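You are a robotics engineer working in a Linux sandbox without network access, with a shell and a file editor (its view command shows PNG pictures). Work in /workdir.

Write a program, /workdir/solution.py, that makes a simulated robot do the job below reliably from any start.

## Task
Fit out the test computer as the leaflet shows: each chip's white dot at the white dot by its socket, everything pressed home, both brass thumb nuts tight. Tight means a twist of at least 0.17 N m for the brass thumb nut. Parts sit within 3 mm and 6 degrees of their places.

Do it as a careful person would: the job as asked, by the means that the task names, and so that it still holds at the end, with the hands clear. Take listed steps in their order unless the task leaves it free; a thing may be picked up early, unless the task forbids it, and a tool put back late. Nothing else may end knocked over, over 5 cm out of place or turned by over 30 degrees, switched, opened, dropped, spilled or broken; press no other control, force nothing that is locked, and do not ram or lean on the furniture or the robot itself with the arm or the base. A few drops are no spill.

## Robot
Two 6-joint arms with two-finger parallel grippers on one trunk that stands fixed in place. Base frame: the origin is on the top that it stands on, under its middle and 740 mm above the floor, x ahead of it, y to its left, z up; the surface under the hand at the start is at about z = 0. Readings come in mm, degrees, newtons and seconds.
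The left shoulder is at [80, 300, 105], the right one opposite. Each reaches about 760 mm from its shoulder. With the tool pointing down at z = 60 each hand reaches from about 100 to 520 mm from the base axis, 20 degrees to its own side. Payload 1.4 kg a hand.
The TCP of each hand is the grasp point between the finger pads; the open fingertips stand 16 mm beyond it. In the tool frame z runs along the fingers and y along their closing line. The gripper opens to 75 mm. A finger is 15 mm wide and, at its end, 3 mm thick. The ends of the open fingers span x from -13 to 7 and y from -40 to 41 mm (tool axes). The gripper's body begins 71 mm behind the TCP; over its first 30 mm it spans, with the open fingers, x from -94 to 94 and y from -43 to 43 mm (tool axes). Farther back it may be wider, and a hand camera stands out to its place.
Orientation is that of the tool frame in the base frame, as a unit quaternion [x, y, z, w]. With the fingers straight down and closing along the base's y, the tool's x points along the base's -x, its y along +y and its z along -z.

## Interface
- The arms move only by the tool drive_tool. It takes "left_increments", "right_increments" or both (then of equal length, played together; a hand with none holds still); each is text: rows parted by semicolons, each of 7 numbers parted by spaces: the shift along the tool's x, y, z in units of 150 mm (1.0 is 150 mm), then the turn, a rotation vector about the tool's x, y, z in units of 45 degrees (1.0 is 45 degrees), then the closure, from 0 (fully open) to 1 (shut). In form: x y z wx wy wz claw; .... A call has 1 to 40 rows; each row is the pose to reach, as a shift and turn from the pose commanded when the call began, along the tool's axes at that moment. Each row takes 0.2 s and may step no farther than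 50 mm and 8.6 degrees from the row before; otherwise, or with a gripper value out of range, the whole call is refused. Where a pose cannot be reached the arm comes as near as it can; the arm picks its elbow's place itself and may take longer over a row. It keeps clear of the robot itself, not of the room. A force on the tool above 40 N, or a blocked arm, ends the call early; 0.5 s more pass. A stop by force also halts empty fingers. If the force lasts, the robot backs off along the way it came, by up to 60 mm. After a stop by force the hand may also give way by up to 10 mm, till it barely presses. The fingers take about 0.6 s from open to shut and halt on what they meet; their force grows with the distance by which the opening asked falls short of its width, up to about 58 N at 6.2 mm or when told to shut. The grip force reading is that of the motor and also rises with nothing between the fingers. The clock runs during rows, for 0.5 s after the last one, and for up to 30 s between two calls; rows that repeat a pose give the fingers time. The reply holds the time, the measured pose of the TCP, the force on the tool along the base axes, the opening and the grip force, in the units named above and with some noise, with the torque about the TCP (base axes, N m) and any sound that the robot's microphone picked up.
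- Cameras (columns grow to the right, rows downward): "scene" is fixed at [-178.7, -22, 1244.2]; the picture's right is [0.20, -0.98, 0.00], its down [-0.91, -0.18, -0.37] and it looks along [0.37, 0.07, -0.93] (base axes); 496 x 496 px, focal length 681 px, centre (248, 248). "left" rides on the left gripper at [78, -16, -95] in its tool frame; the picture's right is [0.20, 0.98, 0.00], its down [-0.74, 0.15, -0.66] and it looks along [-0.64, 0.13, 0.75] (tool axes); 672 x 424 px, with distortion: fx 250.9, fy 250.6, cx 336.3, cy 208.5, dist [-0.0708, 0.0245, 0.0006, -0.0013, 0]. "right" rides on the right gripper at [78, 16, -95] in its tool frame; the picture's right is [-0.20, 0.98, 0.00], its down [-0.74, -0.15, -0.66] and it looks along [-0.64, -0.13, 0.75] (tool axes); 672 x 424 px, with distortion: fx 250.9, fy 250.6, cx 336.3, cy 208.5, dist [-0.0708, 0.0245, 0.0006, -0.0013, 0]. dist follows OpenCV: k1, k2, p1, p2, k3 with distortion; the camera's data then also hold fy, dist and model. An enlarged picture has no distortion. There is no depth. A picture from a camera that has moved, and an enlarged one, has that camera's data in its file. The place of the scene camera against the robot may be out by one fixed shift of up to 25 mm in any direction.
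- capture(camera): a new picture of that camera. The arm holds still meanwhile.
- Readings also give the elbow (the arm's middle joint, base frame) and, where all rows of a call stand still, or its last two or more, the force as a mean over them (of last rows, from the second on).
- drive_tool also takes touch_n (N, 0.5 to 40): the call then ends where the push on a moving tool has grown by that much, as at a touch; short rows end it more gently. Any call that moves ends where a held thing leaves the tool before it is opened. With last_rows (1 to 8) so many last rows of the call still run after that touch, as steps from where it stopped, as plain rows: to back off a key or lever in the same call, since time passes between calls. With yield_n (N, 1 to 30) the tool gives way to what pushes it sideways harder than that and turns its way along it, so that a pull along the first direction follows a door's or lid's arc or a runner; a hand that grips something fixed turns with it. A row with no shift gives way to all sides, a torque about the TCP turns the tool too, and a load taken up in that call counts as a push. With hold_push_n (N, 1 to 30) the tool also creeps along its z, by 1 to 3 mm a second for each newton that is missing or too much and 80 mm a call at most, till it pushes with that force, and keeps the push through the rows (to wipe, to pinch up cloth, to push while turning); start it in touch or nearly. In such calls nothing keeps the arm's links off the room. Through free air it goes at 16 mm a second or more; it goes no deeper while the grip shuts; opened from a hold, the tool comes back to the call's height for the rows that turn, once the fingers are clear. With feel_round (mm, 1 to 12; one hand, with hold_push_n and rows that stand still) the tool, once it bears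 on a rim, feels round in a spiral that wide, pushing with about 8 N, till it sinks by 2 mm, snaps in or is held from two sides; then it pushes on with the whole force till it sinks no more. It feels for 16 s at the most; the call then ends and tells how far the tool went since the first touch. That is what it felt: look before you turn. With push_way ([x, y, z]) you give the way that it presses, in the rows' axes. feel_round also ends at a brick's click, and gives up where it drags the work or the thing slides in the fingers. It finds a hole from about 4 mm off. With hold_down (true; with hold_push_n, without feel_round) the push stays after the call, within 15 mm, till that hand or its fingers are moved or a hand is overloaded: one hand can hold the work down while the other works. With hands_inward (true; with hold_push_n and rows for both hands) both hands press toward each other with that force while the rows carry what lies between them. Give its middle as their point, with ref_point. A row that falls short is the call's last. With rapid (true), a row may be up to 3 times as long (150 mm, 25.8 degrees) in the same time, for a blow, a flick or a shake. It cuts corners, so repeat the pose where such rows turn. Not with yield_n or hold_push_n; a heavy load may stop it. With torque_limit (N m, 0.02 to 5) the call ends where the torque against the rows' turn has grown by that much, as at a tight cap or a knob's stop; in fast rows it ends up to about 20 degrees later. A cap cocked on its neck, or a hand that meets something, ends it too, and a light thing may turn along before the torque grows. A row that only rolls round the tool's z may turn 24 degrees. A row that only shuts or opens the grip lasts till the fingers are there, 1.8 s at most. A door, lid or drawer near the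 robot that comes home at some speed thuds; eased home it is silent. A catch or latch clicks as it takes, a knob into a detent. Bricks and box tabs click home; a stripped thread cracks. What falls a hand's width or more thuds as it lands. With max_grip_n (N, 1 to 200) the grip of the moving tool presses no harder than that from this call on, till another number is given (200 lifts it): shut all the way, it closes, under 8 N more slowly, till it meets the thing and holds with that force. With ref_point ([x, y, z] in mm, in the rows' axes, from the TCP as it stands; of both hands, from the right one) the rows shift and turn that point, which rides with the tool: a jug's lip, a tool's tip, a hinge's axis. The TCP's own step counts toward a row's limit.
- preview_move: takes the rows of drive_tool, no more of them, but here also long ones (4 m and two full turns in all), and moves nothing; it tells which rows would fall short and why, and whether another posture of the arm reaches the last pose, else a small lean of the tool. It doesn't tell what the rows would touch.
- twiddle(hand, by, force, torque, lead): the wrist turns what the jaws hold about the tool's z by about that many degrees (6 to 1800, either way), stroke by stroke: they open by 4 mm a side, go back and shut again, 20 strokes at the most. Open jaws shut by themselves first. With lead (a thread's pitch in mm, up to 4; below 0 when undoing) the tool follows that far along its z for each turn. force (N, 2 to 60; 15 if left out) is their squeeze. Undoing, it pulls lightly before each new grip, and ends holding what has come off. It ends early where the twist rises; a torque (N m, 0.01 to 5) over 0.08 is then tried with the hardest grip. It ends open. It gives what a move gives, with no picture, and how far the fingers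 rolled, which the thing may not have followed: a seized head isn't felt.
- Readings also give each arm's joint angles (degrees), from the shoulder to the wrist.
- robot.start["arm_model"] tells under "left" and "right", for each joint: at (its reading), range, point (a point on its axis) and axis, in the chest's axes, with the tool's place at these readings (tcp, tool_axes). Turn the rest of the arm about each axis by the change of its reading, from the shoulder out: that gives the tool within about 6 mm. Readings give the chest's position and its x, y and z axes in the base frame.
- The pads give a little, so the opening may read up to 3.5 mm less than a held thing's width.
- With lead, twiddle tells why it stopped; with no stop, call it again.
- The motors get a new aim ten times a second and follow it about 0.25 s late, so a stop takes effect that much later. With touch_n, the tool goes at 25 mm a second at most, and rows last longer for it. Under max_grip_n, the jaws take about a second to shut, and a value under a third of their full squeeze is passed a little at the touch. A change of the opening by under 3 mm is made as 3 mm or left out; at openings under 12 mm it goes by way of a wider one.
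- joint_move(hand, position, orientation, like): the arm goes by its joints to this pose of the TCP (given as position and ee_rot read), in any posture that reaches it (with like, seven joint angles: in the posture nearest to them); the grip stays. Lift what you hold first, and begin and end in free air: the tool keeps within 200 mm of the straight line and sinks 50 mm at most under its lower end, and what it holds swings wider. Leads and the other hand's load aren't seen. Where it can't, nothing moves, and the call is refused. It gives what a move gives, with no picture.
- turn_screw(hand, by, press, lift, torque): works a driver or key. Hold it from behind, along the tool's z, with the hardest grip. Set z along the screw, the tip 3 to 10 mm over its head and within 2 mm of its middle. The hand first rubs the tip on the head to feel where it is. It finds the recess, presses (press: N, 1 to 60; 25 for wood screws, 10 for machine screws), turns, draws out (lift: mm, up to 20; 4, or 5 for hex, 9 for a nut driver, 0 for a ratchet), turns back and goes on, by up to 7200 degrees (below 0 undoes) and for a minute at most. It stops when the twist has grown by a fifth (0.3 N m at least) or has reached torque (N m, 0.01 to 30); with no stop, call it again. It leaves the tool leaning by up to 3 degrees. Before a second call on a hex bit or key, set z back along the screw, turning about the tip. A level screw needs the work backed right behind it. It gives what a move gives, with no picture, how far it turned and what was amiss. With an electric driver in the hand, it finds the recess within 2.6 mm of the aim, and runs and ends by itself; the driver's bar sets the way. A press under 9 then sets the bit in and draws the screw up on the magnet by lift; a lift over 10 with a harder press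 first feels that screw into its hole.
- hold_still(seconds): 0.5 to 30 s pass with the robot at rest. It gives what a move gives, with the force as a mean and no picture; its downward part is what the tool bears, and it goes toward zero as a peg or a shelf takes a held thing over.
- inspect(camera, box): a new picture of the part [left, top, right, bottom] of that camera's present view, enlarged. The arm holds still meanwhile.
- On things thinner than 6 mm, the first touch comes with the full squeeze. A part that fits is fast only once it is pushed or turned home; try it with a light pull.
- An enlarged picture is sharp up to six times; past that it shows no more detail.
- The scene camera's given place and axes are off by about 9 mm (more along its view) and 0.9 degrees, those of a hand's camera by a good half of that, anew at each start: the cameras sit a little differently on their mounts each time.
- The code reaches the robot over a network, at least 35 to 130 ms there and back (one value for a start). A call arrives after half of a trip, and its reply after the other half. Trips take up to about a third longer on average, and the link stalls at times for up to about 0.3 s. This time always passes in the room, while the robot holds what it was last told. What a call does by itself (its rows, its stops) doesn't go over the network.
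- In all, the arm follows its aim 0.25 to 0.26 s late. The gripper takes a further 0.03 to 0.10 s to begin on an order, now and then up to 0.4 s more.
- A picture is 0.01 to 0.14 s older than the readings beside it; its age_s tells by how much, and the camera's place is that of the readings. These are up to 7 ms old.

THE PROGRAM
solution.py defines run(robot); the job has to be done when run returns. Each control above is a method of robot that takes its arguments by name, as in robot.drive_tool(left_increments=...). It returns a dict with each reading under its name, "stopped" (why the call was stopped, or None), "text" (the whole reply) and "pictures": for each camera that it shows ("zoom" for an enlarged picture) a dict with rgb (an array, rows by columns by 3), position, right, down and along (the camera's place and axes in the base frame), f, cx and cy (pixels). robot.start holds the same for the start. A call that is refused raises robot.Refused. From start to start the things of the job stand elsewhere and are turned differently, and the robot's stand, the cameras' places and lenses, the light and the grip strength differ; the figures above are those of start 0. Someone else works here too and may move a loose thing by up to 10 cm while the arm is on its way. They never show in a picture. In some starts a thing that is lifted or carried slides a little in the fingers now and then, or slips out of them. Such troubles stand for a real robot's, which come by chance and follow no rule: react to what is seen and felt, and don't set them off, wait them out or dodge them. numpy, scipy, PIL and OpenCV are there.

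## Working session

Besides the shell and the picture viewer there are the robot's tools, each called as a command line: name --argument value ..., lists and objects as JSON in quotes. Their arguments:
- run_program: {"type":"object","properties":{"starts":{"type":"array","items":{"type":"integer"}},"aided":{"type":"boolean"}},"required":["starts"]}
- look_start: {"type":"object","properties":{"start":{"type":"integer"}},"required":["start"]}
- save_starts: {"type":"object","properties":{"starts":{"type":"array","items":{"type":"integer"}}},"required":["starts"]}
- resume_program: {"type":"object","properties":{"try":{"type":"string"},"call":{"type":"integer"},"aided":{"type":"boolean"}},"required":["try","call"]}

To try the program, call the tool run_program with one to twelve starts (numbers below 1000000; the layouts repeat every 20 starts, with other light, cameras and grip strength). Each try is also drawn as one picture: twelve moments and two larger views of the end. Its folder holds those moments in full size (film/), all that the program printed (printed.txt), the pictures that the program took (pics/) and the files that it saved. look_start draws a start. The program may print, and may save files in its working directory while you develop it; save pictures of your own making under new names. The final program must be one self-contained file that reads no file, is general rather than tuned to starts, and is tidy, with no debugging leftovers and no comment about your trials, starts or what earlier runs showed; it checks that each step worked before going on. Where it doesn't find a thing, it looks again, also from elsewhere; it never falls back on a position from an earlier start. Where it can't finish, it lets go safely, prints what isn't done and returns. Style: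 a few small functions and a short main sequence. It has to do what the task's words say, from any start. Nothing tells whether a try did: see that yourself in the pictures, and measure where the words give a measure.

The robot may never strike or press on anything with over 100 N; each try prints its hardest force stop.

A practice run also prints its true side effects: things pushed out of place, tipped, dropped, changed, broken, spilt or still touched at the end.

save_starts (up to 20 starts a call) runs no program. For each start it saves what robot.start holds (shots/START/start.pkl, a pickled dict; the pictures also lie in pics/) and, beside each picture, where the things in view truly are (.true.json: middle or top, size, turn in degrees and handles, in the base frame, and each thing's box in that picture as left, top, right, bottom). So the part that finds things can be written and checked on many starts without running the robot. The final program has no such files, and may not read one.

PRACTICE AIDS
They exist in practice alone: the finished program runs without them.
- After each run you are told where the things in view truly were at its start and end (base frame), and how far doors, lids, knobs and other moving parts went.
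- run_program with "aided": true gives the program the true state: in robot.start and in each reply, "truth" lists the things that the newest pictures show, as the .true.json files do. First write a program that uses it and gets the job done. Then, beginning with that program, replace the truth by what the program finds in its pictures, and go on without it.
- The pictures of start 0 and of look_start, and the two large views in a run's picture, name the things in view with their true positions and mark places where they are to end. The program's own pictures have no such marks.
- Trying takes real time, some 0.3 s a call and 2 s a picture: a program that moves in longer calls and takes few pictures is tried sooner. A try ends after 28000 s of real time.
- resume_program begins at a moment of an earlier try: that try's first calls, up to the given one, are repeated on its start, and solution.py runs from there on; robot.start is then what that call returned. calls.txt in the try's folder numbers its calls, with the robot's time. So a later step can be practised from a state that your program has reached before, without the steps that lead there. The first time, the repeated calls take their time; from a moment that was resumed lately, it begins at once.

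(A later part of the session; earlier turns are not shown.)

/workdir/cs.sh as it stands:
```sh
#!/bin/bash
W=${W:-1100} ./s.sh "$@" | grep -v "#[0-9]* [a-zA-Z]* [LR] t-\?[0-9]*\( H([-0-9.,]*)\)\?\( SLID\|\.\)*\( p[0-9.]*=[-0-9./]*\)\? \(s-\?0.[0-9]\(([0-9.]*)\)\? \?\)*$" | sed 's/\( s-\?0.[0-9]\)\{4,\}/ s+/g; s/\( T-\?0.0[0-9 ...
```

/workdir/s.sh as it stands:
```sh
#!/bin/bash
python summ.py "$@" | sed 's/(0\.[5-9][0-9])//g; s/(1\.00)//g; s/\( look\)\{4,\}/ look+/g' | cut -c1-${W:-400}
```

run_program --starts '[60,61,63,66,69,71,74,76,75,78,79,70]' --aided true

```text
start 60: the program ran to its end; ended at 2316 s after 1060 calls; force stops 0; side effects: none; picture: runs/070_start60/film.png
truly, at the start (base frame, mm): card clamp bar middle [471.0, 128.0, 4.0], turned -160.0 degrees; processor chip middle [260.0, 240.0, 16.0], turned -68.0 degrees; video chip middle [328.0, 312.0, 16.0], turned 112.0 degrees; test rom chip middle [232.0, 308.0, 16.0], turned 112.0 degrees; test rom chip middle [276.0, 319.0, 16.0], turned -68.0 degrees; clock chip middle [338.0, 227.0, 9.0], turned 161.0 degrees; heat sink middle [466.0, 234.0, 6.0], turned -108.0 degrees; blade fuse middle [135.0, 266.0, 3.0], turned -176.0 degrees; blade fuse middle [367.0, 178.0, 3.0], turned -164.0 degrees; memory module middle [184.0, -258.0, 20.0], turned -79.0 degrees; memory module middle [211.0, -252.0, 20.0], turned -79.0 degrees; memory module middle [239.0, -247.0, 20.0], turned -79.0 degrees; memory module middle [266.0, -242.0, 20.0], turned -79.0 degrees; blue plug-in card middle [335.0, -229.0, 41.0], turned -79.0 degrees; yellow plug-in card middle [368.0, -222.0, 41.0], turned -79.0 degrees; red plug-in card middle [301.0, -235.0, 41.0], turned -79.0 degrees
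truly, at the end (base frame, mm): card clamp bar middle [362.0, 86.0, 90.0], turned -90.0 degrees; processor chip middle [277.0, 118.0, 20.0], turned -90.0 degrees; video chip middle [277.0, 46.0, 20.0], turned -90.0 degrees; test rom chip middle [277.0, -67.0, 20.0], turned -90.0 degrees; test rom chip middle [277.0, -16.0, 20.0], turned -90.0 degrees; clock chip middle [237.0, 122.0, 23.0], turned -90.0 degrees; heat sink middle [277.0, 46.0, 29.0], turned -90.0 degrees; blade fuse middle [239.0, 56.0, 27.0], turned -90.0 degrees; memory module middle [328.0, -38.0, 29.0], turned -90.0 degrees; memory module middle [352.0, -38.0, 29.0], turned -90.0 degrees; memory module middle [376.0, -38.0, 29.0], turned -90.0 degrees; memory module middle [400.0, -37.0, 29.0], turned -90.0 degrees; blue plug-in card middle [334.0, 85.0, 52.0], turned -90.0 degrees; yellow plug-in card middle [360.0, 85.0, 52.0], turned -90.0 degrees; red plug-in card middle [386.0, 85.0, 52.0], turned -90.0 degrees; brass thumb nut middle [410.0, 85.0, 101.0], turned 67.0 degrees
steps done 18
calls 1060 robot s 2316 real 1888 (in calls 1285) cpu 217

start 61: the program ran to its end; ended at 2359 s after 1150 calls; force stops 0; side effects: none; picture: runs/070_start61/film.png
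truly, at the start (base frame, mm): card clamp bar middle [478.0, 422.0, 4.0], turned 16.0 degrees; processor chip middle [226.0, 520.0, 16.0], turned -89.0 degrees; video chip middle [315.0, 562.0, 16.0], turned 91.0 degrees; test rom chip middle [225.0, 594.0, 16.0], turned 91.0 degrees; test rom chip middle [270.0, 588.0, 16.0], turned -89.0 degrees; clock chip middle [271.0, 520.0, 18.0], turned -89.0 degrees; heat sink middle [453.0, 664.0, 6.0], turned -21.0 degrees; blade fuse middle [290.0, 693.0, 3.0], turned 10.0 degrees; blade fuse middle [359.0, 486.0, 6.0], turned 92.0 degrees; memory module middle [157.0, 103.0, 20.0], turned -97.0 degrees; memory module middle [185.0, 100.0, 20.0], turned -97.0 degrees; memory module middle [212.0, 97.0, 20.0], turned -97.0 degrees; memory module middle [240.0, 94.0, 20.0], turned -97.0 degrees; blue plug-in card middle [309.0, 86.0, 41.0], turned -97.0 degrees; yellow plug-in card middle [343.0, 82.0, 41.0], turned -97.0 degrees; red plug-in card middle [276.0, 90.0, 41.0], turned -97.0 degrees
truly, at the end (base frame, mm): card clamp bar middle [362.0, 385.0, 90.0], turned -90.0 degrees; processor chip middle [277.0, 418.0, 20.0], turned -91.0 degrees; video chip middle [277.0, 346.0, 20.0], turned -90.0 degrees; test rom chip middle [277.0, 284.0, 20.0], turned -90.0 degrees; clock chip middle [237.0, 422.0, 22.0], turned -90.0 degrees; heat sink middle [277.0, 346.0, 29.0], turned -90.0 degrees; blade fuse middle [239.0, 314.0, 27.0], turned 90.0 degrees; blade fuse middle [239.0, 356.0, 27.0], turned -90.0 degrees; blue plug-in card middle [334.0, 385.0, 52.0], turned -90.0 degrees; yellow plug-in card middle [360.0, 385.0, 52.0], turned -90.0 degrees; red plug-in card middle [386.0, 385.0, 52.0], turned -90.0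 degrees; brass thumb nut middle [312.0, 385.0, 101.0], turned 144.0 degrees; brass thumb nut middle [410.0, 385.0, 101.0], turned -16.0 degrees; test computer board middle [315.0, 330.0, 51.0], turned -90.0 degrees; arcade stick case middle [295.0, -400.0, 29.0], turned -90.0 degrees; lever unit middle [440.0, -295.0, 41.0], turned -82.0 degrees
steps done 18
calls 1150 robot s 2359 real 1973 (in calls 1330) cpu 240

start 63: the program ran to its end; ended at 2080 s after 1033 calls; force stops 0; side effects: none; picture: runs/070_start63/film.png
truly, at the start (base frame, mm): card clamp bar middle [488.0, 53.0, 4.0], turned 132.0 degrees; processor chip middle [203.0, 541.0, 16.0], turned -102.0 degrees; video chip middle [299.0, 563.0, 16.0], turned 78.0 degrees; test rom chip middle [217.0, 614.0, 16.0], turned 78.0 degrees; test rom chip middle [260.0, 598.0, 16.0], turned -102.0 degrees; clock chip middle [246.0, 531.0, 18.0], turned -102.0 degrees; heat sink middle [456.0, 429.0, 6.0], turned -64.0 degrees; blade fuse middle [437.0, 571.0, 3.0], turned -161.0 degrees; memory module middle [164.0, 63.0, 20.0], turned -83.0 degrees; memory module middle [191.0, 67.0, 20.0], turned -83.0 degrees; memory module middle [219.0, 70.0, 20.0], turned -83.0 degrees; memory module middle [247.0, 74.0, 20.0], turned -83.0 degrees; blue plug-in card middle [316.0, 83.0, 41.0], turned -83.0 degrees; yellow plug-in card middle [350.0, 87.0, 41.0], turned -83.0 degrees; red plug-in card middle [282.0, 79.0, 41.0], turned -83.0 degrees; brass thumb nut middle [477.0, 266.0, 7.0], turned -99.0 degrees
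truly, at the end (base frame, mm): card clamp bar middle [362.0, 385.0, 90.0], turned 90.0 degrees; processor chip middle [277.0, 418.0, 20.0], turned -90.0 degrees; video chip middle [277.0, 346.0, 20.0], turned -90.0 degrees; test rom chip middle [277.0, 233.0, 20.0], turned -90.0 degrees; test rom chip middle [277.0, 284.0, 20.0], turned -90.0 degrees; clock chip middle [237.0, 422.0, 23.0], turned -91.0 degrees; heat sink middle [277.0, 346.0, 29.0], turned 90.0 degrees; blade fuse middle [239.0, 314.0, 27.0], turned -90.0 degrees; blade fuse middle [239.0, 356.0, 27.0], turned -90.0 degrees; memory module middle [400.0, 262.0, 29.0], turned -90.0 degrees; memory module middle [376.0, 262.0, 29.0], turned -90.0 degrees; memory module middle [352.0, 262.0, 29.0], turned -90.0 degrees; memory module middle [328.0, 262.0, 29.0], turned -90.0 degrees; blue plug-in card middle [334.0, 385.0, 52.0], turned -90.0 degrees; yellow plug-in card middle [360.0, 385.0, 52.0], turned -90.0 degrees; red plug-in card middle [386.0, 385.0, 52.0], turned -90.0 degrees
steps done 18
calls 1033 robot s 2080 real 1747 (in calls 1159) cpu 208

start 66: the program ran to its end; ended at 2233 s after 1069 calls; force stops 0; side effects: none; picture: runs/070_start66/film.png
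truly, at the start (base frame, mm): card clamp bar middle [451.0, 63.0, 4.0], turned 2.0 degrees; processor chip middle [203.0, 226.0, 16.0], turned -93.0 degrees; video chip middle [295.0, 262.0, 16.0], turned 87.0 degrees; test rom chip middle [207.0, 300.0, 16.0], turned 87.0 degrees; test rom chip middle [251.0, 290.0, 16.0], turned -93.0 degrees; clock chip middle [248.0, 222.0, 18.0], turned -93.0 degrees; heat sink middle [459.0, 330.0, 6.0], turned 49.0 degrees; blade fuse middle [147.0, 27.0, 3.0], turned 143.0 degrees; blade fuse middle [151.0, 112.0, 3.0], turned 65.0 degrees; memory module middle [146.0, -208.0, 20.0], turned -89.0 degrees; memory module middle [174.0, -208.0, 20.0], turned -89.0 degrees; memory module middle [202.0, -208.0, 20.0], turned -89.0 degrees; memory module middle [230.0, -208.0, 20.0], turned -89.0 degrees; blue plug-in card middle [300.0, -207.0, 41.0], turned -89.0 degrees; yellow plug-in card middle [334.0, -207.0, 41.0], turned -89.0 degrees; red plug-in card middle [266.0, -207.0, 41.0], turned -89.0 degrees
truly, at the end (base frame, mm): card clamp bar middle [361.0, 86.0, 90.0], turned 90.0 degrees; processor chip middle [277.0, 118.0, 20.0], turned -90.0 degrees; test rom chip middle [277.0, -67.0, 20.0], turned -89.0 degrees; test rom chip middle [277.0, -16.0, 20.0], turned -90.0 degrees; clock chip middle [237.0, 122.0, 23.0], turned -90.0 degrees; heat sink middle [277.0, 46.0, 29.0], turned -90.0 degrees; blade fuse middle [239.0, 14.0, 27.0], turned 90.0 degrees; blade fuse middle [239.0, 56.0, 27.0], turned 90.0 degrees; memory module middle [328.0, -38.0, 29.0], turned -90.0 degrees; memory module middle [352.0, -37.0, 29.0], turned -90.0 degrees; memory module middle [376.0, -37.0, 29.0], turned -90.0 degrees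; memory module middle [400.0, -37.0, 29.0], turned -90.0 degrees; blue plug-in card middle [334.0, 85.0, 52.0], turned -90.0 degrees; yellow plug-in card middle [360.0, 85.0, 52.0], turned -90.0 degrees; red plug-in card middle [386.0, 85.0, 52.0], turned -90.0 degrees; brass thumb nut middle [410.0, 85.0, 101.0], turned -67.0 degrees
steps done 18
calls 1069 robot s 2233 real 1880 (in calls 1308) cpu 204

start 69: the program ran to its end; ended at 2449 s after 1177 calls; force stops 0; side effects: none; picture: runs/070_start69/film.png
truly, at the start (base frame, mm): card clamp bar middle [466.0, 159.0, 4.0], turned 174.0 degrees; processor chip middle [240.0, 222.0, 16.0], turned -90.0 degrees; video chip middle [330.0, 263.0, 16.0], turned 90.0 degrees; test rom chip middle [240.0, 296.0, 16.0], turned 90.0 degrees; test rom chip middle [285.0, 289.0, 16.0], turned -90.0 degrees; clock chip middle [285.0, 221.0, 18.0], turned -90.0 degrees; heat sink middle [340.0, 380.0, 6.0], turned 10.0 degrees; blade fuse middle [129.0, 319.0, 3.0], turned 87.0 degrees; blade fuse middle [363.0, 181.0, 3.0], turned -69.0 degrees; memory module middle [180.0, -194.0, 20.0], turned -102.0 degrees; memory module middle [208.0, -200.0, 20.0], turned -102.0 degrees; memory module middle [235.0, -206.0, 20.0], turned -102.0 degrees; memory module middle [262.0, -211.0, 20.0], turned -102.0 degrees; blue plug-in card middle [331.0, -225.0, 41.0], turned -102.0 degrees; yellow plug-in card middle [364.0, -232.0, 41.0], turned -102.0 degrees; red plug-in card middle [297.0, -219.0, 41.0], turned -102.0 degrees
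truly, at the end (base frame, mm): card clamp bar middle [361.0, 85.0, 90.0], turned -90.0 degrees; processor chip middle [277.0, 118.0, 20.0], turned -90.0 degrees; video chip middle [277.0, 46.0, 20.0], turned -90.0 degrees; test rom chip middle [277.0, -67.0, 20.0], turned -89.0 degrees; test rom chip middle [277.0, -16.0, 20.0], turned -90.0 degrees; clock chip middle [237.0, 122.0, 23.0], turned -89.0 degrees; heat sink middle [277.0, 46.0, 29.0], turned -90.0 degrees; blade fuse middle [239.0, 56.0, 27.0], turned 90.0 degrees; blade fuse middle [239.0, 14.0, 27.0], turned -90.0 degrees; memory module middle [328.0, -38.0, 29.0], turned -90.0 degrees; memory module middle [352.0, -37.0, 29.0], turned -90.0 degrees; memory module middle [376.0, -38.0, 29.0], turned -90.0 degrees; memory module middle [400.0, -37.0, 29.0], turned -90.0 degrees; blue plug-in card middle [334.0, 85.0, 52.0], turned -90.0 degrees; yellow plug-in card middle [360.0, 85.0, 52.0], turned -90.0 degrees; red plug-in card middle [386.0, 85.0, 52.0], turned -90.0 degrees
steps done 18
calls 1177 robot s 2449 real 1970 (in calls 1332) cpu 245

start 71: the program ran to its end; ended at 838 s after 432 calls; force stops 1, the hardest at 40 N; side effects: none; picture: runs/070_start71/film.png
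truly, at the start (base frame, mm): card clamp bar middle [83.0, 100.0, 4.0], turned 127.0 degrees; processor chip middle [172.0, 376.0, 16.0], turned -83.0 degrees; video chip middle [257.0, 427.0, 16.0], turned 97.0 degrees; test rom chip middle [164.0, 449.0, 16.0], turned 97.0 degrees; test rom chip middle [209.0, 448.0, 16.0], turned -83.0 degrees; clock chip middle [217.0, 380.0, 18.0], turned -83.0 degrees; heat sink middle [413.0, 299.0, 6.0], turned -165.0 degrees; blade fuse middle [-23.0, 412.0, 3.0], turned -52.0 degrees; blade fuse middle [126.0, 233.0, 3.0], turned 89.0 degrees; memory module middle [167.0, -54.0, 20.0], turned -108.0 degrees; memory module middle [194.0, -63.0, 20.0], turned -108.0 degrees; memory module middle [221.0, -71.0, 20.0], turned -108.0 degrees; memory module middle [247.0, -80.0, 20.0], turned -108.0 degrees; blue plug-in card middle [314.0, -101.0, 41.0], turned -108.0 degrees; yellow plug-in card middle [346.0, -111.0, 41.0], turned -108.0 degrees; red plug-in card middle [281.0, -91.0, 41.0], turned -108.0 degrees
truly, at the end (base frame, mm): card clamp bar middle [83.0, 100.0, 4.0], turned 127.0 degrees; processor chip middle [227.0, 268.0, 20.0], turned -90.0 degrees; video chip middle [227.0, 196.0, 20.0], turned -90.0 degrees; test rom chip middle [227.0, 134.0, 20.0], turned -90.0 degrees; test rom chip middle [227.0, 83.0, 20.0], turned -90.0 degrees; clock chip middle [187.0, 272.0, 23.0], turned -90.0 degrees; heat sink middle [413.0, 299.0, 6.0], turned -165.0 degrees; blade fuse middle [-23.0, 412.0, 3.0], turned -52.0 degrees; blade fuse middle [189.0, 207.0, 27.0], turned 90.0 degrees; memory module middle [167.0, -54.0, 20.0], turned -108.0 degrees; memory module middle [194.0, -63.0, 20.0], turned -108.0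 degrees; memory module middle [221.0, -71.0, 20.0], turned -108.0 degrees; memory module middle [247.0, -80.0, 20.0], turned -108.0 degrees; blue plug-in card middle [314.0, -101.0, 41.0], turned -108.0 degrees; yellow plug-in card middle [346.0, -111.0, 41.0], turned -108.0 degrees; red plug-in card middle [281.0, -91.0, 41.0], turned -108.0 degrees
stopped the fuse can't be fitted (the arm was stopped on its way)
steps done 6
calls 432 robot s 838 real 813 (in calls 349) cpu 139

start 74: the program ran to its end; ended at 2219 s after 1093 calls; force stops 0; side effects: none; picture: runs/070_start74/film.png
truly, at the start (base frame, mm): card clamp bar middle [453.0, 345.0, 4.0], turned 1.0 degrees; video chip middle [264.0, 532.0, 16.0], turned 97.0 degrees; clock chip middle [246.0, 465.0, 12.0], turned 102.0 degrees; heat sink middle [471.0, 219.0, 6.0], turned -169.0 degrees; blade fuse middle [479.0, 481.0, 3.0], turned 45.0 degrees; blade fuse middle [352.0, 514.0, 9.0], turned -11.0 degrees; memory module middle [121.0, 72.0, 20.0], turned -111.0 degrees; memory module middle [147.0, 62.0, 20.0], turned -111.0 degrees; memory module middle [173.0, 52.0, 20.0], turned -111.0 degrees; memory module middle [199.0, 42.0, 20.0], turned -111.0 degrees; blue plug-in card middle [264.0, 18.0, 41.0], turned -111.0 degrees; yellow plug-in card middle [296.0, 6.0, 41.0], turned -111.0 degrees; red plug-in card middle [232.0, 30.0, 41.0], turned -111.0 degrees; brass thumb nut middle [424.0, 96.0, 7.0], turned -43.0 degrees; brass thumb nut middle [366.0, 19.0, 7.0], turned -6.0 degrees; lever unit middle [440.0, -345.0, 41.0], turned -82.0 degrees
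truly, at the end (base frame, mm): card clamp bar middle [361.0, 335.0, 90.0], turned -90.0 degrees; processor chip middle [277.0, 368.0, 20.0], turned -90.0 degrees; video chip middle [277.0, 296.0, 20.0], turned -90.0 degrees; test rom chip middle [277.0, 234.0, 20.0], turned -90.0 degrees; test rom chip middle [277.0, 183.0, 20.0], turned -90.0 degrees; clock chip middle [237.0, 372.0, 23.0], turned -90.0 degrees; heat sink middle [277.0, 296.0, 29.0], turned 90.0 degrees; blade fuse middle [239.0, 264.0, 27.0], turned -90.0 degrees; blade fuse middle [239.0, 306.0, 27.0], turned 90.0 degrees; memory module middle [328.0, 212.0, 29.0], turned -90.0 degrees; memory module middle [352.0, 212.0, 29.0], turned -90.0 degrees; blue plug-in card middle [334.0, 335.0, 52.0], turned -90.0 degrees; yellow plug-in card middle [360.0, 335.0, 52.0], turned -90.0 degrees; red plug-in card middle [386.0, 335.0, 52.0], turned -90.0 degrees; brass thumb nut middle [312.0, 335.0, 101.0], turned -77.0 degrees; brass thumb nut middle [410.0, 335.0, 101.0], turned 51.0 degrees
steps done 18
calls 1093 robot s 2219 real 1844 (in calls 1198) cpu 237

start 76: the program ran to its end; ended at 2384 s after 1144 calls; force stops 0; side effects: none; picture: runs/070_start76/film.png
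truly, at the start (base frame, mm): card clamp bar middle [477.0, 44.0, 4.0], turned 1.0 degrees; processor chip middle [233.0, 204.0, 16.0], turned -86.0 degrees; video chip middle [320.0, 251.0, 16.0], turned 94.0 degrees; test rom chip middle [228.0, 278.0, 16.0], turned 94.0 degrees; test rom chip middle [273.0, 274.0, 16.0], turned -86.0 degrees; clock chip middle [278.0, 206.0, 18.0], turned -86.0 degrees; heat sink middle [384.0, 363.0, 6.0], turned -144.0 degrees; blade fuse middle [482.0, -5.0, 11.0], turned 159.0 degrees; blade fuse middle [447.0, 106.0, 3.0], turned 5.0 degrees; memory module middle [166.0, -205.0, 20.0], turned -85.0 degrees; memory module middle [194.0, -202.0, 20.0], turned -85.0 degrees; memory module middle [222.0, -200.0, 20.0], turned -85.0 degrees; memory module middle [250.0, -197.0, 20.0], turned -85.0 degrees; blue plug-in card middle [319.0, -191.0, 41.0], turned -85.0 degrees; yellow plug-in card middle [353.0, -187.0, 41.0], turned -85.0 degrees; red plug-in card middle [285.0, -194.0, 41.0], turned -85.0 degrees
truly, at the end (base frame, mm): card clamp bar middle [362.0, 85.0, 90.0], turned 90.0 degrees; processor chip middle [277.0, 118.0, 20.0], turned -90.0 degrees; video chip middle [277.0, 46.0, 20.0], turned -90.0 degrees; test rom chip middle [277.0, -67.0, 20.0], turned -90.0 degrees; test rom chip middle [277.0, -16.0, 20.0], turned -90.0 degrees; clock chip middle [237.0, 122.0, 23.0], turned -90.0 degrees; heat sink middle [277.0, 46.0, 29.0], turned 90.0 degrees; blade fuse middle [239.0, 14.0, 27.0], turned 90.0 degrees; blade fuse middle [239.0, 56.0, 27.0], turned 90.0 degrees; memory module middle [328.0, -38.0, 29.0], turned -90.0 degrees; memory module middle [352.0, -38.0, 29.0], turned -90.0 degrees;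 memory module middle [376.0, -38.0, 29.0], turned -90.0 degrees; memory module middle [400.0, -37.0, 29.0], turned -90.0 degrees; blue plug-in card middle [334.0, 85.0, 52.0], turned -90.0 degrees; yellow plug-in card middle [360.0, 85.0, 52.0], turned -90.0 degrees; red plug-in card middle [386.0, 85.0, 52.0], turned -90.0 degrees
steps done 18
calls 1144 robot s 2384 real 1991 (in calls 1308) cpu 256

start 75: the program ran to its end; ended at 2125 s after 1019 calls; force stops 0; side effects: none; picture: runs/070_start75/film.png
truly, at the start (base frame, mm): card clamp bar middle [151.0, 489.0, 4.0], turned -139.0 degrees; processor chip middle [245.0, 593.0, 16.0], turned -106.0 degrees; video chip middle [343.0, 607.0, 16.0], turned 74.0 degrees; test rom chip middle [265.0, 664.0, 16.0], turned 74.0 degrees; test rom chip middle [307.0, 645.0, 16.0], turned -106.0 degrees; clock chip middle [288.0, 580.0, 18.0], turned -106.0 degrees; heat sink middle [137.0, 336.0, 6.0], turned 92.0 degrees; blade fuse middle [474.0, 453.0, 3.0], turned 146.0 degrees; blade fuse middle [415.0, 595.0, 9.0], turned 28.0 degrees; memory module middle [108.0, 87.0, 20.0], turned -95.0 degrees; memory module middle [136.0, 85.0, 20.0], turned -95.0 degrees; memory module middle [163.0, 82.0, 20.0], turned -95.0 degrees; memory module middle [191.0, 80.0, 20.0], turned -95.0 degrees; blue plug-in card middle [261.0, 74.0, 41.0], turned -95.0 degrees; yellow plug-in card middle [295.0, 71.0, 41.0], turned -95.0 degrees; red plug-in card middle [227.0, 77.0, 41.0], turned -95.0 degrees
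truly, at the end (base frame, mm): card clamp bar middle [362.0, 385.0, 90.0], turned 90.0 degrees; processor chip middle [277.0, 418.0, 20.0], turned -90.0 degrees; video chip middle [277.0, 346.0, 20.0], turned -90.0 degrees; test rom chip middle [277.0, 284.0, 20.0], turned -90.0 degrees; clock chip middle [237.0, 422.0, 23.0], turned -90.0 degrees; heat sink middle [277.0, 346.0, 29.0], turned -90.0 degrees; blade fuse middle [239.0, 314.0, 27.0], turned -90.0 degrees; blade fuse middle [239.0, 356.0, 27.0], turned 90.0 degrees; memory module middle [328.0, 262.0, 29.0], turned -90.0 degrees; memory module middle [352.0, 262.0, 29.0], turned -90.0 degrees; memory module middle [376.0, 262.0, 29.0], turned -90.0 degrees; blue plug-in card middle [334.0, 385.0, 52.0], turned -90.0 degrees; yellow plug-in card middle [360.0, 385.0, 52.0], turned -90.0 degrees; red plug-in card middle [386.0, 385.0, 52.0], turned -90.0 degrees; brass thumb nut middle [410.0, 385.0, 101.0], turned 179.0 degrees; brass thumb nut middle [312.0, 385.0, 101.0], turned 2.0 degrees
steps done 18
calls 1019 robot s 2125 real 1741 (in calls 1138) cpu 217

start 78: the program ran to its end; ended at 2282 s after 1124 calls; force stops 1, the hardest at 40 N; side effects: none; picture: runs/070_start78/film.png
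truly, at the start (base frame, mm): card clamp bar middle [469.0, 451.0, 4.0], turned -16.0 degrees; processor chip middle [240.0, 522.0, 16.0], turned -90.0 degrees; video chip middle [330.0, 563.0, 16.0], turned 90.0 degrees; test rom chip middle [240.0, 596.0, 16.0], turned 90.0 degrees; test rom chip middle [285.0, 589.0, 16.0], turned -90.0 degrees; clock chip middle [285.0, 521.0, 18.0], turned -90.0 degrees; heat sink middle [153.0, 441.0, 6.0], turned 42.0 degrees; blade fuse middle [461.0, 554.0, 3.0], turned -167.0 degrees; memory module middle [198.0, 71.0, 20.0], turned -87.0 degrees; memory module middle [226.0, 73.0, 20.0], turned -87.0 degrees; memory module middle [254.0, 74.0, 20.0], turned -87.0 degrees; memory module middle [282.0, 76.0, 20.0], turned -87.0 degrees; blue plug-in card middle [351.0, 79.0, 41.0], turned -87.0 degrees; yellow plug-in card middle [385.0, 81.0, 41.0], turned -87.0 degrees; red plug-in card middle [317.0, 77.0, 41.0], turned -87.0 degrees; brass thumb nut middle [470.0, 258.0, 7.0], turned -99.0 degrees
truly, at the end (base frame, mm): card clamp bar middle [362.0, 386.0, 90.0], turned -90.0 degrees; processor chip middle [277.0, 418.0, 20.0], turned -90.0 degrees; video chip middle [277.0, 346.0, 20.0], turned -90.0 degrees; test rom chip middle [277.0, 284.0, 20.0], turned -91.0 degrees; test rom chip middle [277.0, 233.0, 20.0], turned -90.0 degrees; clock chip middle [237.0, 422.0, 22.0], turned -91.0 degrees; heat sink middle [277.0, 346.0, 29.0], turned -90.0 degrees; blade fuse middle [239.0, 356.0, 27.0], turned -90.0 degrees; blade fuse middle [239.0, 314.0, 27.0], turned 90.0 degrees; memory module middle [400.0, 262.0, 29.0], turned -90.0 degrees; memory module middle [376.0, 262.0, 29.0], turned -90.0 degrees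; memory module middle [352.0, 262.0, 29.0], turned -90.0 degrees; memory module middle [328.0, 262.0, 29.0], turned -90.0 degrees; blue plug-in card middle [334.0, 385.0, 52.0], turned -90.0 degrees; yellow plug-in card middle [360.0, 385.0, 52.0], turned -90.0 degrees; red plug-in card middle [386.0, 385.0, 52.0], turned -90.0 degrees
steps done 18
calls 1124 robot s 2282 real 1843 (in calls 1252) cpu 216

start 79: the program ran to its end; ended at 2107 s after 999 calls; force stops 0; side effects: none; picture: runs/070_start79/film.png
truly, at the start (base frame, mm): card clamp bar middle [427.0, 225.0, 4.0], turned -14.0 degrees; processor chip middle [73.0, 457.0, 16.0], turned -88.0 degrees; video chip middle [162.0, 500.0, 16.0], turned 92.0 degrees; test rom chip middle [71.0, 531.0, 16.0], turned 92.0 degrees; test rom chip middle [116.0, 525.0, 16.0], turned -88.0 degrees; clock chip middle [118.0, 457.0, 18.0], turned -88.0 degrees; heat sink middle [304.0, 540.0, 6.0], turned -97.0 degrees; blade fuse middle [372.0, 481.0, 3.0], turned -97.0 degrees; blade fuse middle [110.0, 624.0, 3.0], turned -1.0 degrees; memory module middle [124.0, 62.0, 20.0], turned -100.0 degrees; memory module middle [152.0, 57.0, 20.0], turned -100.0 degrees; memory module middle [179.0, 52.0, 20.0], turned -100.0 degrees; memory module middle [207.0, 47.0, 20.0], turned -100.0 degrees; blue plug-in card middle [276.0, 36.0, 41.0], turned -100.0 degrees; yellow plug-in card middle [309.0, 30.0, 41.0], turned -100.0 degrees; red plug-in card middle [242.0, 41.0, 41.0], turned -100.0 degrees
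truly, at the end (base frame, mm): card clamp bar middle [312.0, 336.0, 90.0], turned 90.0 degrees; processor chip middle [227.0, 368.0, 20.0], turned -90.0 degrees; test rom chip middle [227.0, 234.0, 20.0], turned -90.0 degrees; test rom chip middle [227.0, 183.0, 20.0], turned -90.0 degrees; clock chip middle [187.0, 372.0, 23.0], turned -91.0 degrees; heat sink middle [227.0, 296.0, 29.0], turned 90.0 degrees; blade fuse middle [189.0, 306.0, 27.0], turned 90.0 degrees; blade fuse middle [189.0, 265.0, 27.0], turned -90.0 degrees; memory module middle [350.0, 213.0, 29.0], turned -90.0 degrees; memory module middle [326.0, 212.0, 29.0], turned -90.0 degrees; memory module middle [302.0, 213.0, 29.0], turned -90.0 degrees; memory module middle [278.0, 212.0, 29.0], turned -90.0 degrees; blue plug-in card middle [284.0, 336.0, 52.0], turned -90.0 degrees; yellow plug-in card middle [310.0, 336.0, 52.0], turned -90.0 degrees; red plug-in card middle [336.0, 336.0, 52.0], turned -90.0 degrees; brass thumb nut middle [360.0, 335.0, 101.0], turned 94.0 degrees
steps done 18
calls 999 robot s 2107 real 1742 (in calls 1163) cpu 204

start 70: the program ran to its end; ended at 2285 s after 1150 calls; force stops 0; side effects: none; picture: runs/070_start70/film.png
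truly, at the start (base frame, mm): card clamp bar middle [467.0, 375.0, 4.0], turned 6.0 degrees; processor chip middle [123.0, 545.0, 16.0], turned -96.0 degrees; video chip middle [217.0, 575.0, 16.0], turned 84.0 degrees; test rom chip middle [131.0, 618.0, 16.0], turned 84.0 degrees; test rom chip middle [175.0, 606.0, 16.0], turned -96.0 degrees; clock chip middle [168.0, 539.0, 18.0], turned -96.0 degrees; heat sink middle [132.0, 379.0, 6.0], turned 172.0 degrees; blade fuse middle [134.0, 691.0, 3.0], turned -45.0 degrees; blade fuse middle [227.0, 492.0, 4.0], turned -166.0 degrees; memory module middle [181.0, 64.0, 20.0], turned -86.0 degrees; memory module middle [209.0, 66.0, 20.0], turned -86.0 degrees; memory module middle [237.0, 68.0, 20.0], turned -86.0 degrees; memory module middle [265.0, 71.0, 20.0], turned -86.0 degrees; blue plug-in card middle [334.0, 76.0, 41.0], turned -86.0 degrees; yellow plug-in card middle [368.0, 78.0, 41.0], turned -86.0 degrees; red plug-in card middle [301.0, 73.0, 41.0], turned -86.0 degrees
truly, at the end (base frame, mm): card clamp bar middle [361.0, 386.0, 90.0], turned -90.0 degrees; processor chip middle [277.0, 418.0, 20.0], turned -90.0 degrees; video chip middle [277.0, 346.0, 20.0], turned -90.0 degrees; test rom chip middle [277.0, 284.0, 20.0], turned -90.0 degrees; clock chip middle [237.0, 422.0, 23.0], turned -90.0 degrees; heat sink middle [277.0, 346.0, 29.0], turned -90.0 degrees; blade fuse middle [239.0, 314.0, 27.0], turned -90.0 degrees; blade fuse middle [239.0, 356.0, 27.0], turned 90.0 degrees; memory module middle [376.0, 262.0, 29.0], turned -90.0 degrees; memory module middle [400.0, 263.0, 29.0], turned -90.0 degrees; memory module middle [352.0, 262.0, 29.0], turned -90.0 degrees; memory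 module middle [328.0, 262.0, 29.0], turned -90.0 degrees; blue plug-in card middle [334.0, 385.0, 52.0], turned -90.0 degrees; yellow plug-in card middle [360.0, 385.0, 52.0], turned -90.0 degrees; red plug-in card middle [386.0, 385.0, 52.0], turned -90.0 degrees; brass thumb nut middle [410.0, 385.0, 101.0], turned -54.0 degrees
steps done 18
calls 1150 robot s 2284 real 1920 (in calls 1292) cpu 241
```

```bash
cd /workdir; W=700 ./cs.sh '070_*'
```

```text
== 070_start60
261 #5 fuse L t-0 D(-0.8,-0.4) H(-0.0,0.1,-0.8)? stood-108 H(-0.1,-0.7,-2.0) stood-50 H(-1.6,0.1,-5.0) stood-5 H(0.2,0.0,1.6).. p20=0.5/5.8 s0.1
340 #6 fuse L(DRAG) t0 look look L t-0 D(0.8,1.5) D(0.0,0.2) H(-0.7,-0.1,-1.0) stood-88 H(-0.1,-0.2,-0.3) stood-28 H(-2.7,-0.6,-10.4) stood-10 H(0.0,-0.2,-0.1)... p20=0.4/5.4 s0.1
436 #7 heat L t-0 D(-0.4,-0.2)... s-0.6
610 #12 red R t-38 H(0.1,0.1,-0.1)... <stopped in row 8 (right hand):@641> p26=0.3/7.7 s-0.3
770 #16 thumb L t-30 D(-0.9,-0.3) H(-1.4,1.6,-2.2).... p-4=5.9 strokeleft..21 s5.2 s4.9 s4.6 s4.2 s3.6 s3.2 s2.8 s2.4 s2.0 s1.6 s1.3 s0.7 s0.4 T0+ s-0.1 T0+ T0.22 T0.37 s-0.5 T0.22 T0.37
920 #17 thumb R t-30 D(0.2,0.7) H(-1.6,2.1,-0.3)... p-4=6.1 strokeleft..29 s5.7 s4.9 s4.6 s3.8 s3.3 s2.7 s2.2 s1.6 s0.8 s0.3 T0+ T0.10 s-0.3 T0.26 s-0.3 T0.41
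== 070_start61
292 #5 fuse L(DRAG) t18 look look L(relay) t-0 L t-15 D(2.0,0.4) H(-0.6,0.2,-0.4) stood-63 H(-0.1,0.3,-3.0) stood-6 H(0.0,-0.0,0.1)... p20=-0.5/5.1 s0.4 L t-0 H(-0.6,-0.5,-0.4).... p20=0.6/5.4 s0.4
425 #6 fuse L(relay) t-38 D(1.6,3.3) D(0.1,0.5) L t-0 D(2.6,2.0) D(0.5,0.4) H(-0.5,-0.4,5.5) stood-102 H(0.4,-1.6,4.7) stood-47 H(0.7,0.0,0.8) stood-1 H(0.1,-0.1,-0.2)... p20=0.0/5.0 s0.3
532 #7 heat L(relay) t-30 D(0.1,-0.2) L t-0 D(-0.3,0.7)... s-0.7
898 #16 thumb L t-0 D(0.4,0.9) H(0.5,0.4,2.7).... p-4=7.0 strokeleft..29 s5.8 s5.6 s5.0 s4.4 s3.9 s3.3 s2.9 s2.0 s1.3 s0.7 s0.3 T0.18 T0.33 s0.5 T0.16 T0.27
1020 #17 thumb L t-0 D(0.6,-0.6) H(0.9,-0.1,3.3).. p-4=6.2 strokeleft..29 s6.3 s5.4 s4.8 s4.2 s3.6 s3.0 s2.5 s1.9 s1.2 s0.5 T0+ s0.1 T0.13 T0.33 s-0.1 T0.30
== 070_start63
247 #5 fuse L t-0 D(1.8,1.9) D(0.0,-0.2) H(0.7,0.5,5.2) stood-72 H(-0.5,0.8,-3.6) stood-16 H(-0.5,0.4,-0.7). SLID.. p20=-0.9/5.7 s0.0 L t-0 H(-0.5,-0.2,0.3) SLID.... p20=0.1/5.9 s-0.2
351 #6 fuse L(relay) t24 D(1.7,0.6) L t-15 D(3.1,3.8) D(0.4,0.4) H(-1.3,0.2,-1.8) stood-64 H(0.1,-0.2,-3.0) stood-7 H(-0.1,-0.3,-0.7).. p20=-0.0/5.4 s0.2
426 #7 heat L t-0 D(-0.5,-0.3)... s-0.5
749 #16 thumb L t-10 D(-0.6,0.2) <stopped in row 4 (left hand): @760> !!@760 Lost('the thumb nut is not where it was') look+ L t-10 D(-0.2,-0.1) H(-0.5,0.9,-0.4)... p-4=5.5 strokeleft..29 s6.1 s5.5 s4.5 s3.9 s3.9 s3.3 s2.4 s1.9 s1.5 s0.6 T0+ T0.18 s0.0 T0.34 s0.0 T0.37
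908 #17 thumb L t-0 D(-0.2,0.2) H(-0.3,2.4,-3.2)... p-4=6.7 strokeleft..29 s5.9 s5.0 s4.6 s3.9 s3.5 s2.7 s2.1 s1.6 s0.9 s0.4 T0+ s-0.1 T0.27 s-0.2 T0.28
== 070_start66
262 #5 fuse L t-0 D(2.0,1.4) D(-0.0,0.3) H(-0.6,-0.6,5.1) stood-72 H(0.5,-1.4,4.5) stood-17 H(2.4,-1.2,9.0) stood-9 H(-0.0,-0.1,-0.2).. p20=0.5/5.3 s0.0
342 #6 fuse R t-0 D(1.5,0.9) H(-0.4,-0.2,2.7) stood-90 H(0.6,-1.3,5.2) stood-36 H(0.8,0.0,2.3) stood-2 H(-0.4,-0.1,-3.2)... p20=0.3/5.5 s0.1
427 #7 heat L t-0 D(-1.6,-0.0)... s-0.5
757 #16 thumb L t-30 D(-1.2,0.1) H(-1.8,2.1,-2.3)... p-4=6.2 strokeleft..21 s5.1 s4.8 s4.4 s3.9 s3.6 s3.2 s2.8 s2.3 s2.0 s1.6 s1.1 s0.8 s0.3 T0+ s-0.1 T0+ T0.14 s-0.6 T0.37 s-0.5 T0.28
921 #17 thumb R t-30 !!@928 Lost('the thumb nut is not where it was') look look R t-30 D(-0.6,0.9) H(-1.3,2.2,-1.8)... p-4=5.6 strokeleft..29 s5.3 s4.9 s4.1 s3.8 s3.6 s2.9 s2.1 s1.6 s1.4 s0.5 T0+ T0.21 s0.2 T0.31 s0.1 T0.35
== 070_start69
275 #5 fuse L(DRAG) t15 look look L t10 D(0.2,1.6) D(0.7,1.4) D(-0.4,1.2) H(0.1,0.2,2.2) stood-60 H(0.4,-1.0,4.1) stood-4 H(0.3,-0.1,2.0)... p20=0.3/4.8 s0.1
358 #6 fuse L(DRAG) t2 look look L(relay) t-15 D(-1.6,-1.3) D(0.2,-0.1) L t-0 D(1.8,1.3) D(0.1,1.0) H(-1.0,-0.2,-1.4) stood-88 H(-0.2,-1.1,-1.8) stood-30 H(-1.7,0.4,-5.2) stood-5 H(0.3,-0.6,-0.9).. p20=0.4/5.3 s-0.0
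478 #7 heat L(relay) t-38 D(-0.6,0.1) L t-0 D(-1.2,0.4).. s-0.4
637 #11 memor R t15 H(-0.9,-0.2,-0.2). SLID.. p22=4.2/-0.0 H(1.3,-3.2,0.6) SLID... p26=0.6/4.6 s0.6
695 #12 red R t-30 H(0.3,0.2,-0.5)..... p26=0.1/6.4 s-1.2
872 #16 thumb L t-38 D(-0.6,-0.1) H(-1.6,2.3,-1.7)..... p-4=5.8 strokeleft..17 s6.4 s5.7 s5.6 s5.1 s5.0 s4.6 s4.1 s3.8 s3.6 s3.2 s2.8 s2.5 s2.2 s1.8 s1.5 s1.2 s0.9 s0.5 T0.01 T-0.04 T0.12 T0.18 T0.39 s0.4 T0.38
1048 #17 thumb R t-30 D(0.4,-0.7) H(1.2,0.2,-0.8).... p-4=6.1 strokeleft..29 s6.4 s6.0 s5.5 s4.8 s4.3 s3.7 s3.2 s2.4 s1.8 s1.1 s0.5 T0.46 s0.7 T0.50
== 070_start70
252 #5 fuse L(DRAG) t13 look look L(relay) t-10 D(1.4,0.5) L t-0 D(1.8,1.6) D(0.4,0.8) H(-0.8,-0.1,5.0) stood-93 H(1.0,-0.8,5.6) stood-38 H(0.7,0.4,1.9) stood-2 H(0.1,-0.8,-1.4).... p20=0.2/5.2 s-0.0 L t-0 H(-0.6,-0.1,0.8) SLID... p20=0.2/5.7 s-0.3
408 #6 fuse L(relay) t-38 !!@411 Lost('the fuse is not where it was') look look look L(DRAG) t0 look look L(relay) t-30 D(3.6,3.5) D(-0.2,-1.3) D(0.2,0.8) L t-0 D(1.2,0.1) H(-0.3,-0.0,1.7) stood-85 H(-0.3,1.0,-3.0) stood-28 H(0.2,0.1,0.5).. p20=0.5/5.6 s-0.2
523 #7 heat L(relay) t10 D(0.1,1.8) L t-0 D(-0.0,0.4)...... s-0.7
891 #16 thumb L t-10 D(-0.2,0.1) H(-0.6,0.5,-0.7)... p-4=6.2 strokeleft..29 s5.3 s4.7 s4.1 s3.4 s3.1 s2.3 s1.9 s1.2 s0.7 T0+ s0.2 T0+ T0.13 T0.34 s-0.3 T0.20 T0.27
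1025 #17 thumb L t-0 D(-0.2,-0.0) H(0.3,0.4,2.3)... p-4=6.7 strokeleft..29 s5.2 s4.8 s4.1 s3.6 s3.1 s2.5 s2.0 s1.2 s0.9 s0.1 T0+ T0.28 s-0.5 T0.40
== 070_start71
170 #2 ROM L t-0.. <stopped in row 6 (left hand): @191> s-0.1
239 #4 clock L t-0.. s3.8 s3.8 !!@270 Trouble('the clock chip is not home') L t10.. s-0.3
305 #5 fuse L(DRAG) t-1 look look L t-0 D(1.8,0.0) H(-0.3,-0.2,3.6) stood-71 H(0.7,-1.7,5.0) stood-16 H(1.1,-0.5,3.3) stood-3 H(0.7,-0.6,2.7)... <None@395> p20=0.5/8.0 s0.7
404 #6 fuse L(DRAG) t30 !!@406 Trouble('the arm was stopped on its way') L(DRAG) t30 !!@410 Trouble('the arm was stopped on its way') L(DRAG) t30 !!@414 Trouble('the arm was stopped on its way') L(DRAG) t30 !!@418 Trouble('the arm was stopped on its way') L(DRAG) t30 !!@422 Trouble('the arm was stopped on its way') L(DRAG) t30 !!@426 Trouble('the arm was stopped on its way') L(DRAG) t30 !!@430 Trouble('the arm was stopped on its way')
== 070_start74
277 #5 fuse L t-15 H(0.7,-3.0,4.4)? stood-67 H(-2.2,-1.1,-9.5) stood-17 H(0.0,0.0,0.1)... p20=0.3/5.2 s0.5 L t-0 H(-0.1,-0.4,1.0) SLID... p20=0.2/5.8 s-0.0
377 #6 fuse L(relay) t10 !!@382 Lost('the fuse is not where it was') look look L(relay) t-20 D(2.1,2.3) D(0.5,1.4) D(-0.3,0.5) L t-0 D(1.1,0.7) H(-0.7,-0.2,-1.2) stood-88 H(-0.3,-1.0,-2.9) stood-31 H(-0.0,0.0,0.1)... p20=0.7/5.6 s0.0
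472 #7 heat L t-15 D(-0.4,-0.7)... s1.2 s1.2 !!@506 Trouble('the heat sink is not home') L t-0... s-0.5
851 #16 thumb L t-10 D(-0.5,0.5) H(-0.8,0.4,-0.6)... p-4=5.4 strokeleft..29 s6.5 s5.7 s4.8 s4.2 s3.7 s3.2 s2.5 s1.8 s1.3 s0.7 s0.2 T0.21 T0.45 s0.1 T0.15 T0.47
967 #17 thumb L t-0 D(-0.5,-0.3) H(-0.1,0.4,0.3)... p-4=5.5 strokeleft..29 s5.8 s5.3 s4.7 s4.1 s3.5 s2.9 s2.4 s1.8 s1.2 s0.6 T0+ T0.20 T0.44 s0.1 T0.30
== 070_start75
252 #5 fuse L t-0 H(3.3,-1.6,-3.0) stood-94 H(1.5,-1.0,5.7) stood-40 H(1.6,0.2,2.6) stood-3 H(0.1,-0.7,-1.2)... p20=0.4/5.3 s0.2 L t-0 H(0.3,-0.1,2.6)... p20=0.3/5.4 s-0.1
370 #6 fuse L(relay) t-30 D(1.8,3.3) D(0.1,0.3) L t-0 D(1.7,2.6) D(0.4,0.1) H(-0.9,0.1,0.2) stood-77 H(-0.4,-1.0,-2.3) stood-20 H(0.1,-0.2,-0.2)... p20=0.8/5.4 s0.1
454 #7 heat L(DRAG) t14 look look L t10 D(-1.0,-0.3).. s-0.6
784 #16 thumb L t-10 D(-0.4,1.0) H(-1.1,0.9,-0.4)... p-4=5.4 strokeleft..29 s6.8 s6.0 s5.3 s5.0 s4.4 s3.7 s3.1 s2.5 s1.8 s1.2 s0.7 T0.20 T0.42 s0.4 T0.15 T0.46
902 #17 thumb L t-0 D(0.0,0.6) H(-0.2,0.8,2.3)... p-4=6.3 strokeleft..29 s6.0 s5.2 s4.7 s4.0 s3.5 s2.9 s2.4 s1.7 s1.3 s0.6 T0+ T0.30 s0.2 T0.24
== 070_start76
276 #5 fuse L(relay) t27 D(-3.3,-0.0) R t-0 D(1.6,1.5) D(0.4,0.3) H(-1.2,-0.2,-0.9) stood-78 H(-0.9,0.1,-3.1) stood-21 H(0.1,-0.1,0.1)... SLID p20=5.8/0.4 H(0.1,-1.5,-1.7).. SLID.. p24=-1.4/5.7 s0.0
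382 #6 fuse R(relay) t-30 R t-0 D(2.6,1.4) D(0.2,0.0) H(-0.8,-0.1,2.5) stood-90 H(-0.0,-0.3,0.8) stood-30 H(0.9,-0.6,5.2)... p20=0.4/5.5 s0.2
467 #7 heat L(relay) t-30 !!@472 Lost('the heat sink is not where it was') look look look L(relay) t-30 D(-0.8,-0.8) L t-0 D(-0.4,-1.5)... s-0.4
855 #16 thumb L t-30 D(-1.0,-1.1) H(-1.7,2.2,-1.9).... p-4=5.4 strokeleft..17 s5.9 s5.6 s5.2 s5.0 s4.5 s4.3 s3.9 s3.6 s3.4 s3.0 s2.6 s2.4 s2.0 s1.7 s1.4 s1.0 s0.7 s0.4 T0+ T0.11 T0.28 s0.2 T0.30
1019 #17 thumb R t-30 D(-0.2,0.8) H(-1.4,1.8,0.3)... p-4=5.9 strokeleft..29 s6.1 s5.5 s5.2 s4.5 s4.0 s3.5 s2.8 s2.3 s1.6 s1.1 s0.5 T0.09 T0.25 s0.4 T0.36
== 070_start78
96 #0 proce L t-0... s3.2 s3.1 s3.6 s3.1 !!@145 Trouble('the processor is not home') L t-0... s-0.2
318 #5 fuse L t-0 D(1.8,1.9) D(0.3,1.2) H(-1.6,1.5,-1.6) stood-79 H(1.6,-3.7,-1.3) stood-20 H(-0.1,0.7,1.0) SLID... SLID p20=-0.8/5.5 s0.0 L t-0 H(-1.1,-0.3,0.0) SLID... p20=0.1/5.3 s0.0
417 #6 fuse L(relay) t-38 D(3.0,6.3) D(0.1,0.4) L t-0 D(3.2,2.5) D(0.3,1.2) H(-0.3,-0.6,4.9) stood-102 H(1.0,-1.8,6.0) stood-48 H(1.7,-0.4,3.2) stood-3 H(-0.1,0.2,0.3).. p20=0.1/4.7 s0.2
516 #7 heat L t15 D(0.1,0.3)... s-0.6
703 #12 red L t-0 H(0.9,0.3,-0.2).... p26=0.5/5.8 s-1.0
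779 #14 blue L t-0 H(0.4,0.2,-0.2).. <stopped in row 15 (left hand):@802> p26=0.4/6.5 s0.1
853 #16 thumb L t-0 D(-0.2,-1.0) H(0.8,-0.0,2.3).... p-4=6.5 strokeleft..29 s5.9 s5.2 s4.7 s4.0 s3.6 s3.0 s2.4 s1.5 s0.8 s0.5 T0+ T0.11 T0.18 s-0.1 T0.31 s-0.2 T0.51
990 #17 thumb L t-0 D(0.0,0.8) H(-0.2,0.2,0.1)... p-4=5.6 strokeleft..29 s5.8 s4.9 s4.2 s3.7 s3.2 s2.7 s2.0 s1.5 s0.9 s0.4 T0+ T0.22 s-0.4 T0.35 s-0.4 T0.31
== 070_start79
276 #5 fuse L t-0 D(1.1,1.2) H(0.3,-0.8,-1.5) stood-69 H(2.4,1.7,3.5) stood-5 H(-2.0,1.2,-3.1).. p20=0.3/5.7 s1.5 L t-0 H(0.1,-0.8,3.0) SLID.. p20=0.1/5.6 s-0.5
363 #6 fuse L(relay) t-30 D(2.8,3.5) D(0.3,0.4) L t-0 D(0.6,0.5) H(0.1,-0.8,-1.5) stood-69 H(0.3,1.2,-1.5) stood-10 H(0.8,1.0,3.9). SLID... p20=0.4/5.3 s0.1
440 #7 heat L t-0 D(-0.5,0.4)... s-0.6
756 #16 thumb L t-0 D(0.1,1.2) H(-0.5,0.6,0.4)... p-4=6.4 strokeleft..29 s5.4 s5.0 s4.4 s3.9 s3.4 s2.6 s2.2 s1.6 s1.1 s0.5 T0+ T0.20 s-0.1 T0.39 s-0.2 T0.35
877 #17 thumb L t-0 D(0.3,1.3) H(-1.1,0.8,0.0).. p-4=6.2 strokeleft..29 s5.3 s4.9 s4.2 s3.7 s3.1 s2.5 s1.9 s1.4 s0.8 s0.3 T0+ T0.20 s-0.3 T0.38 s-0.3 T0.36
```

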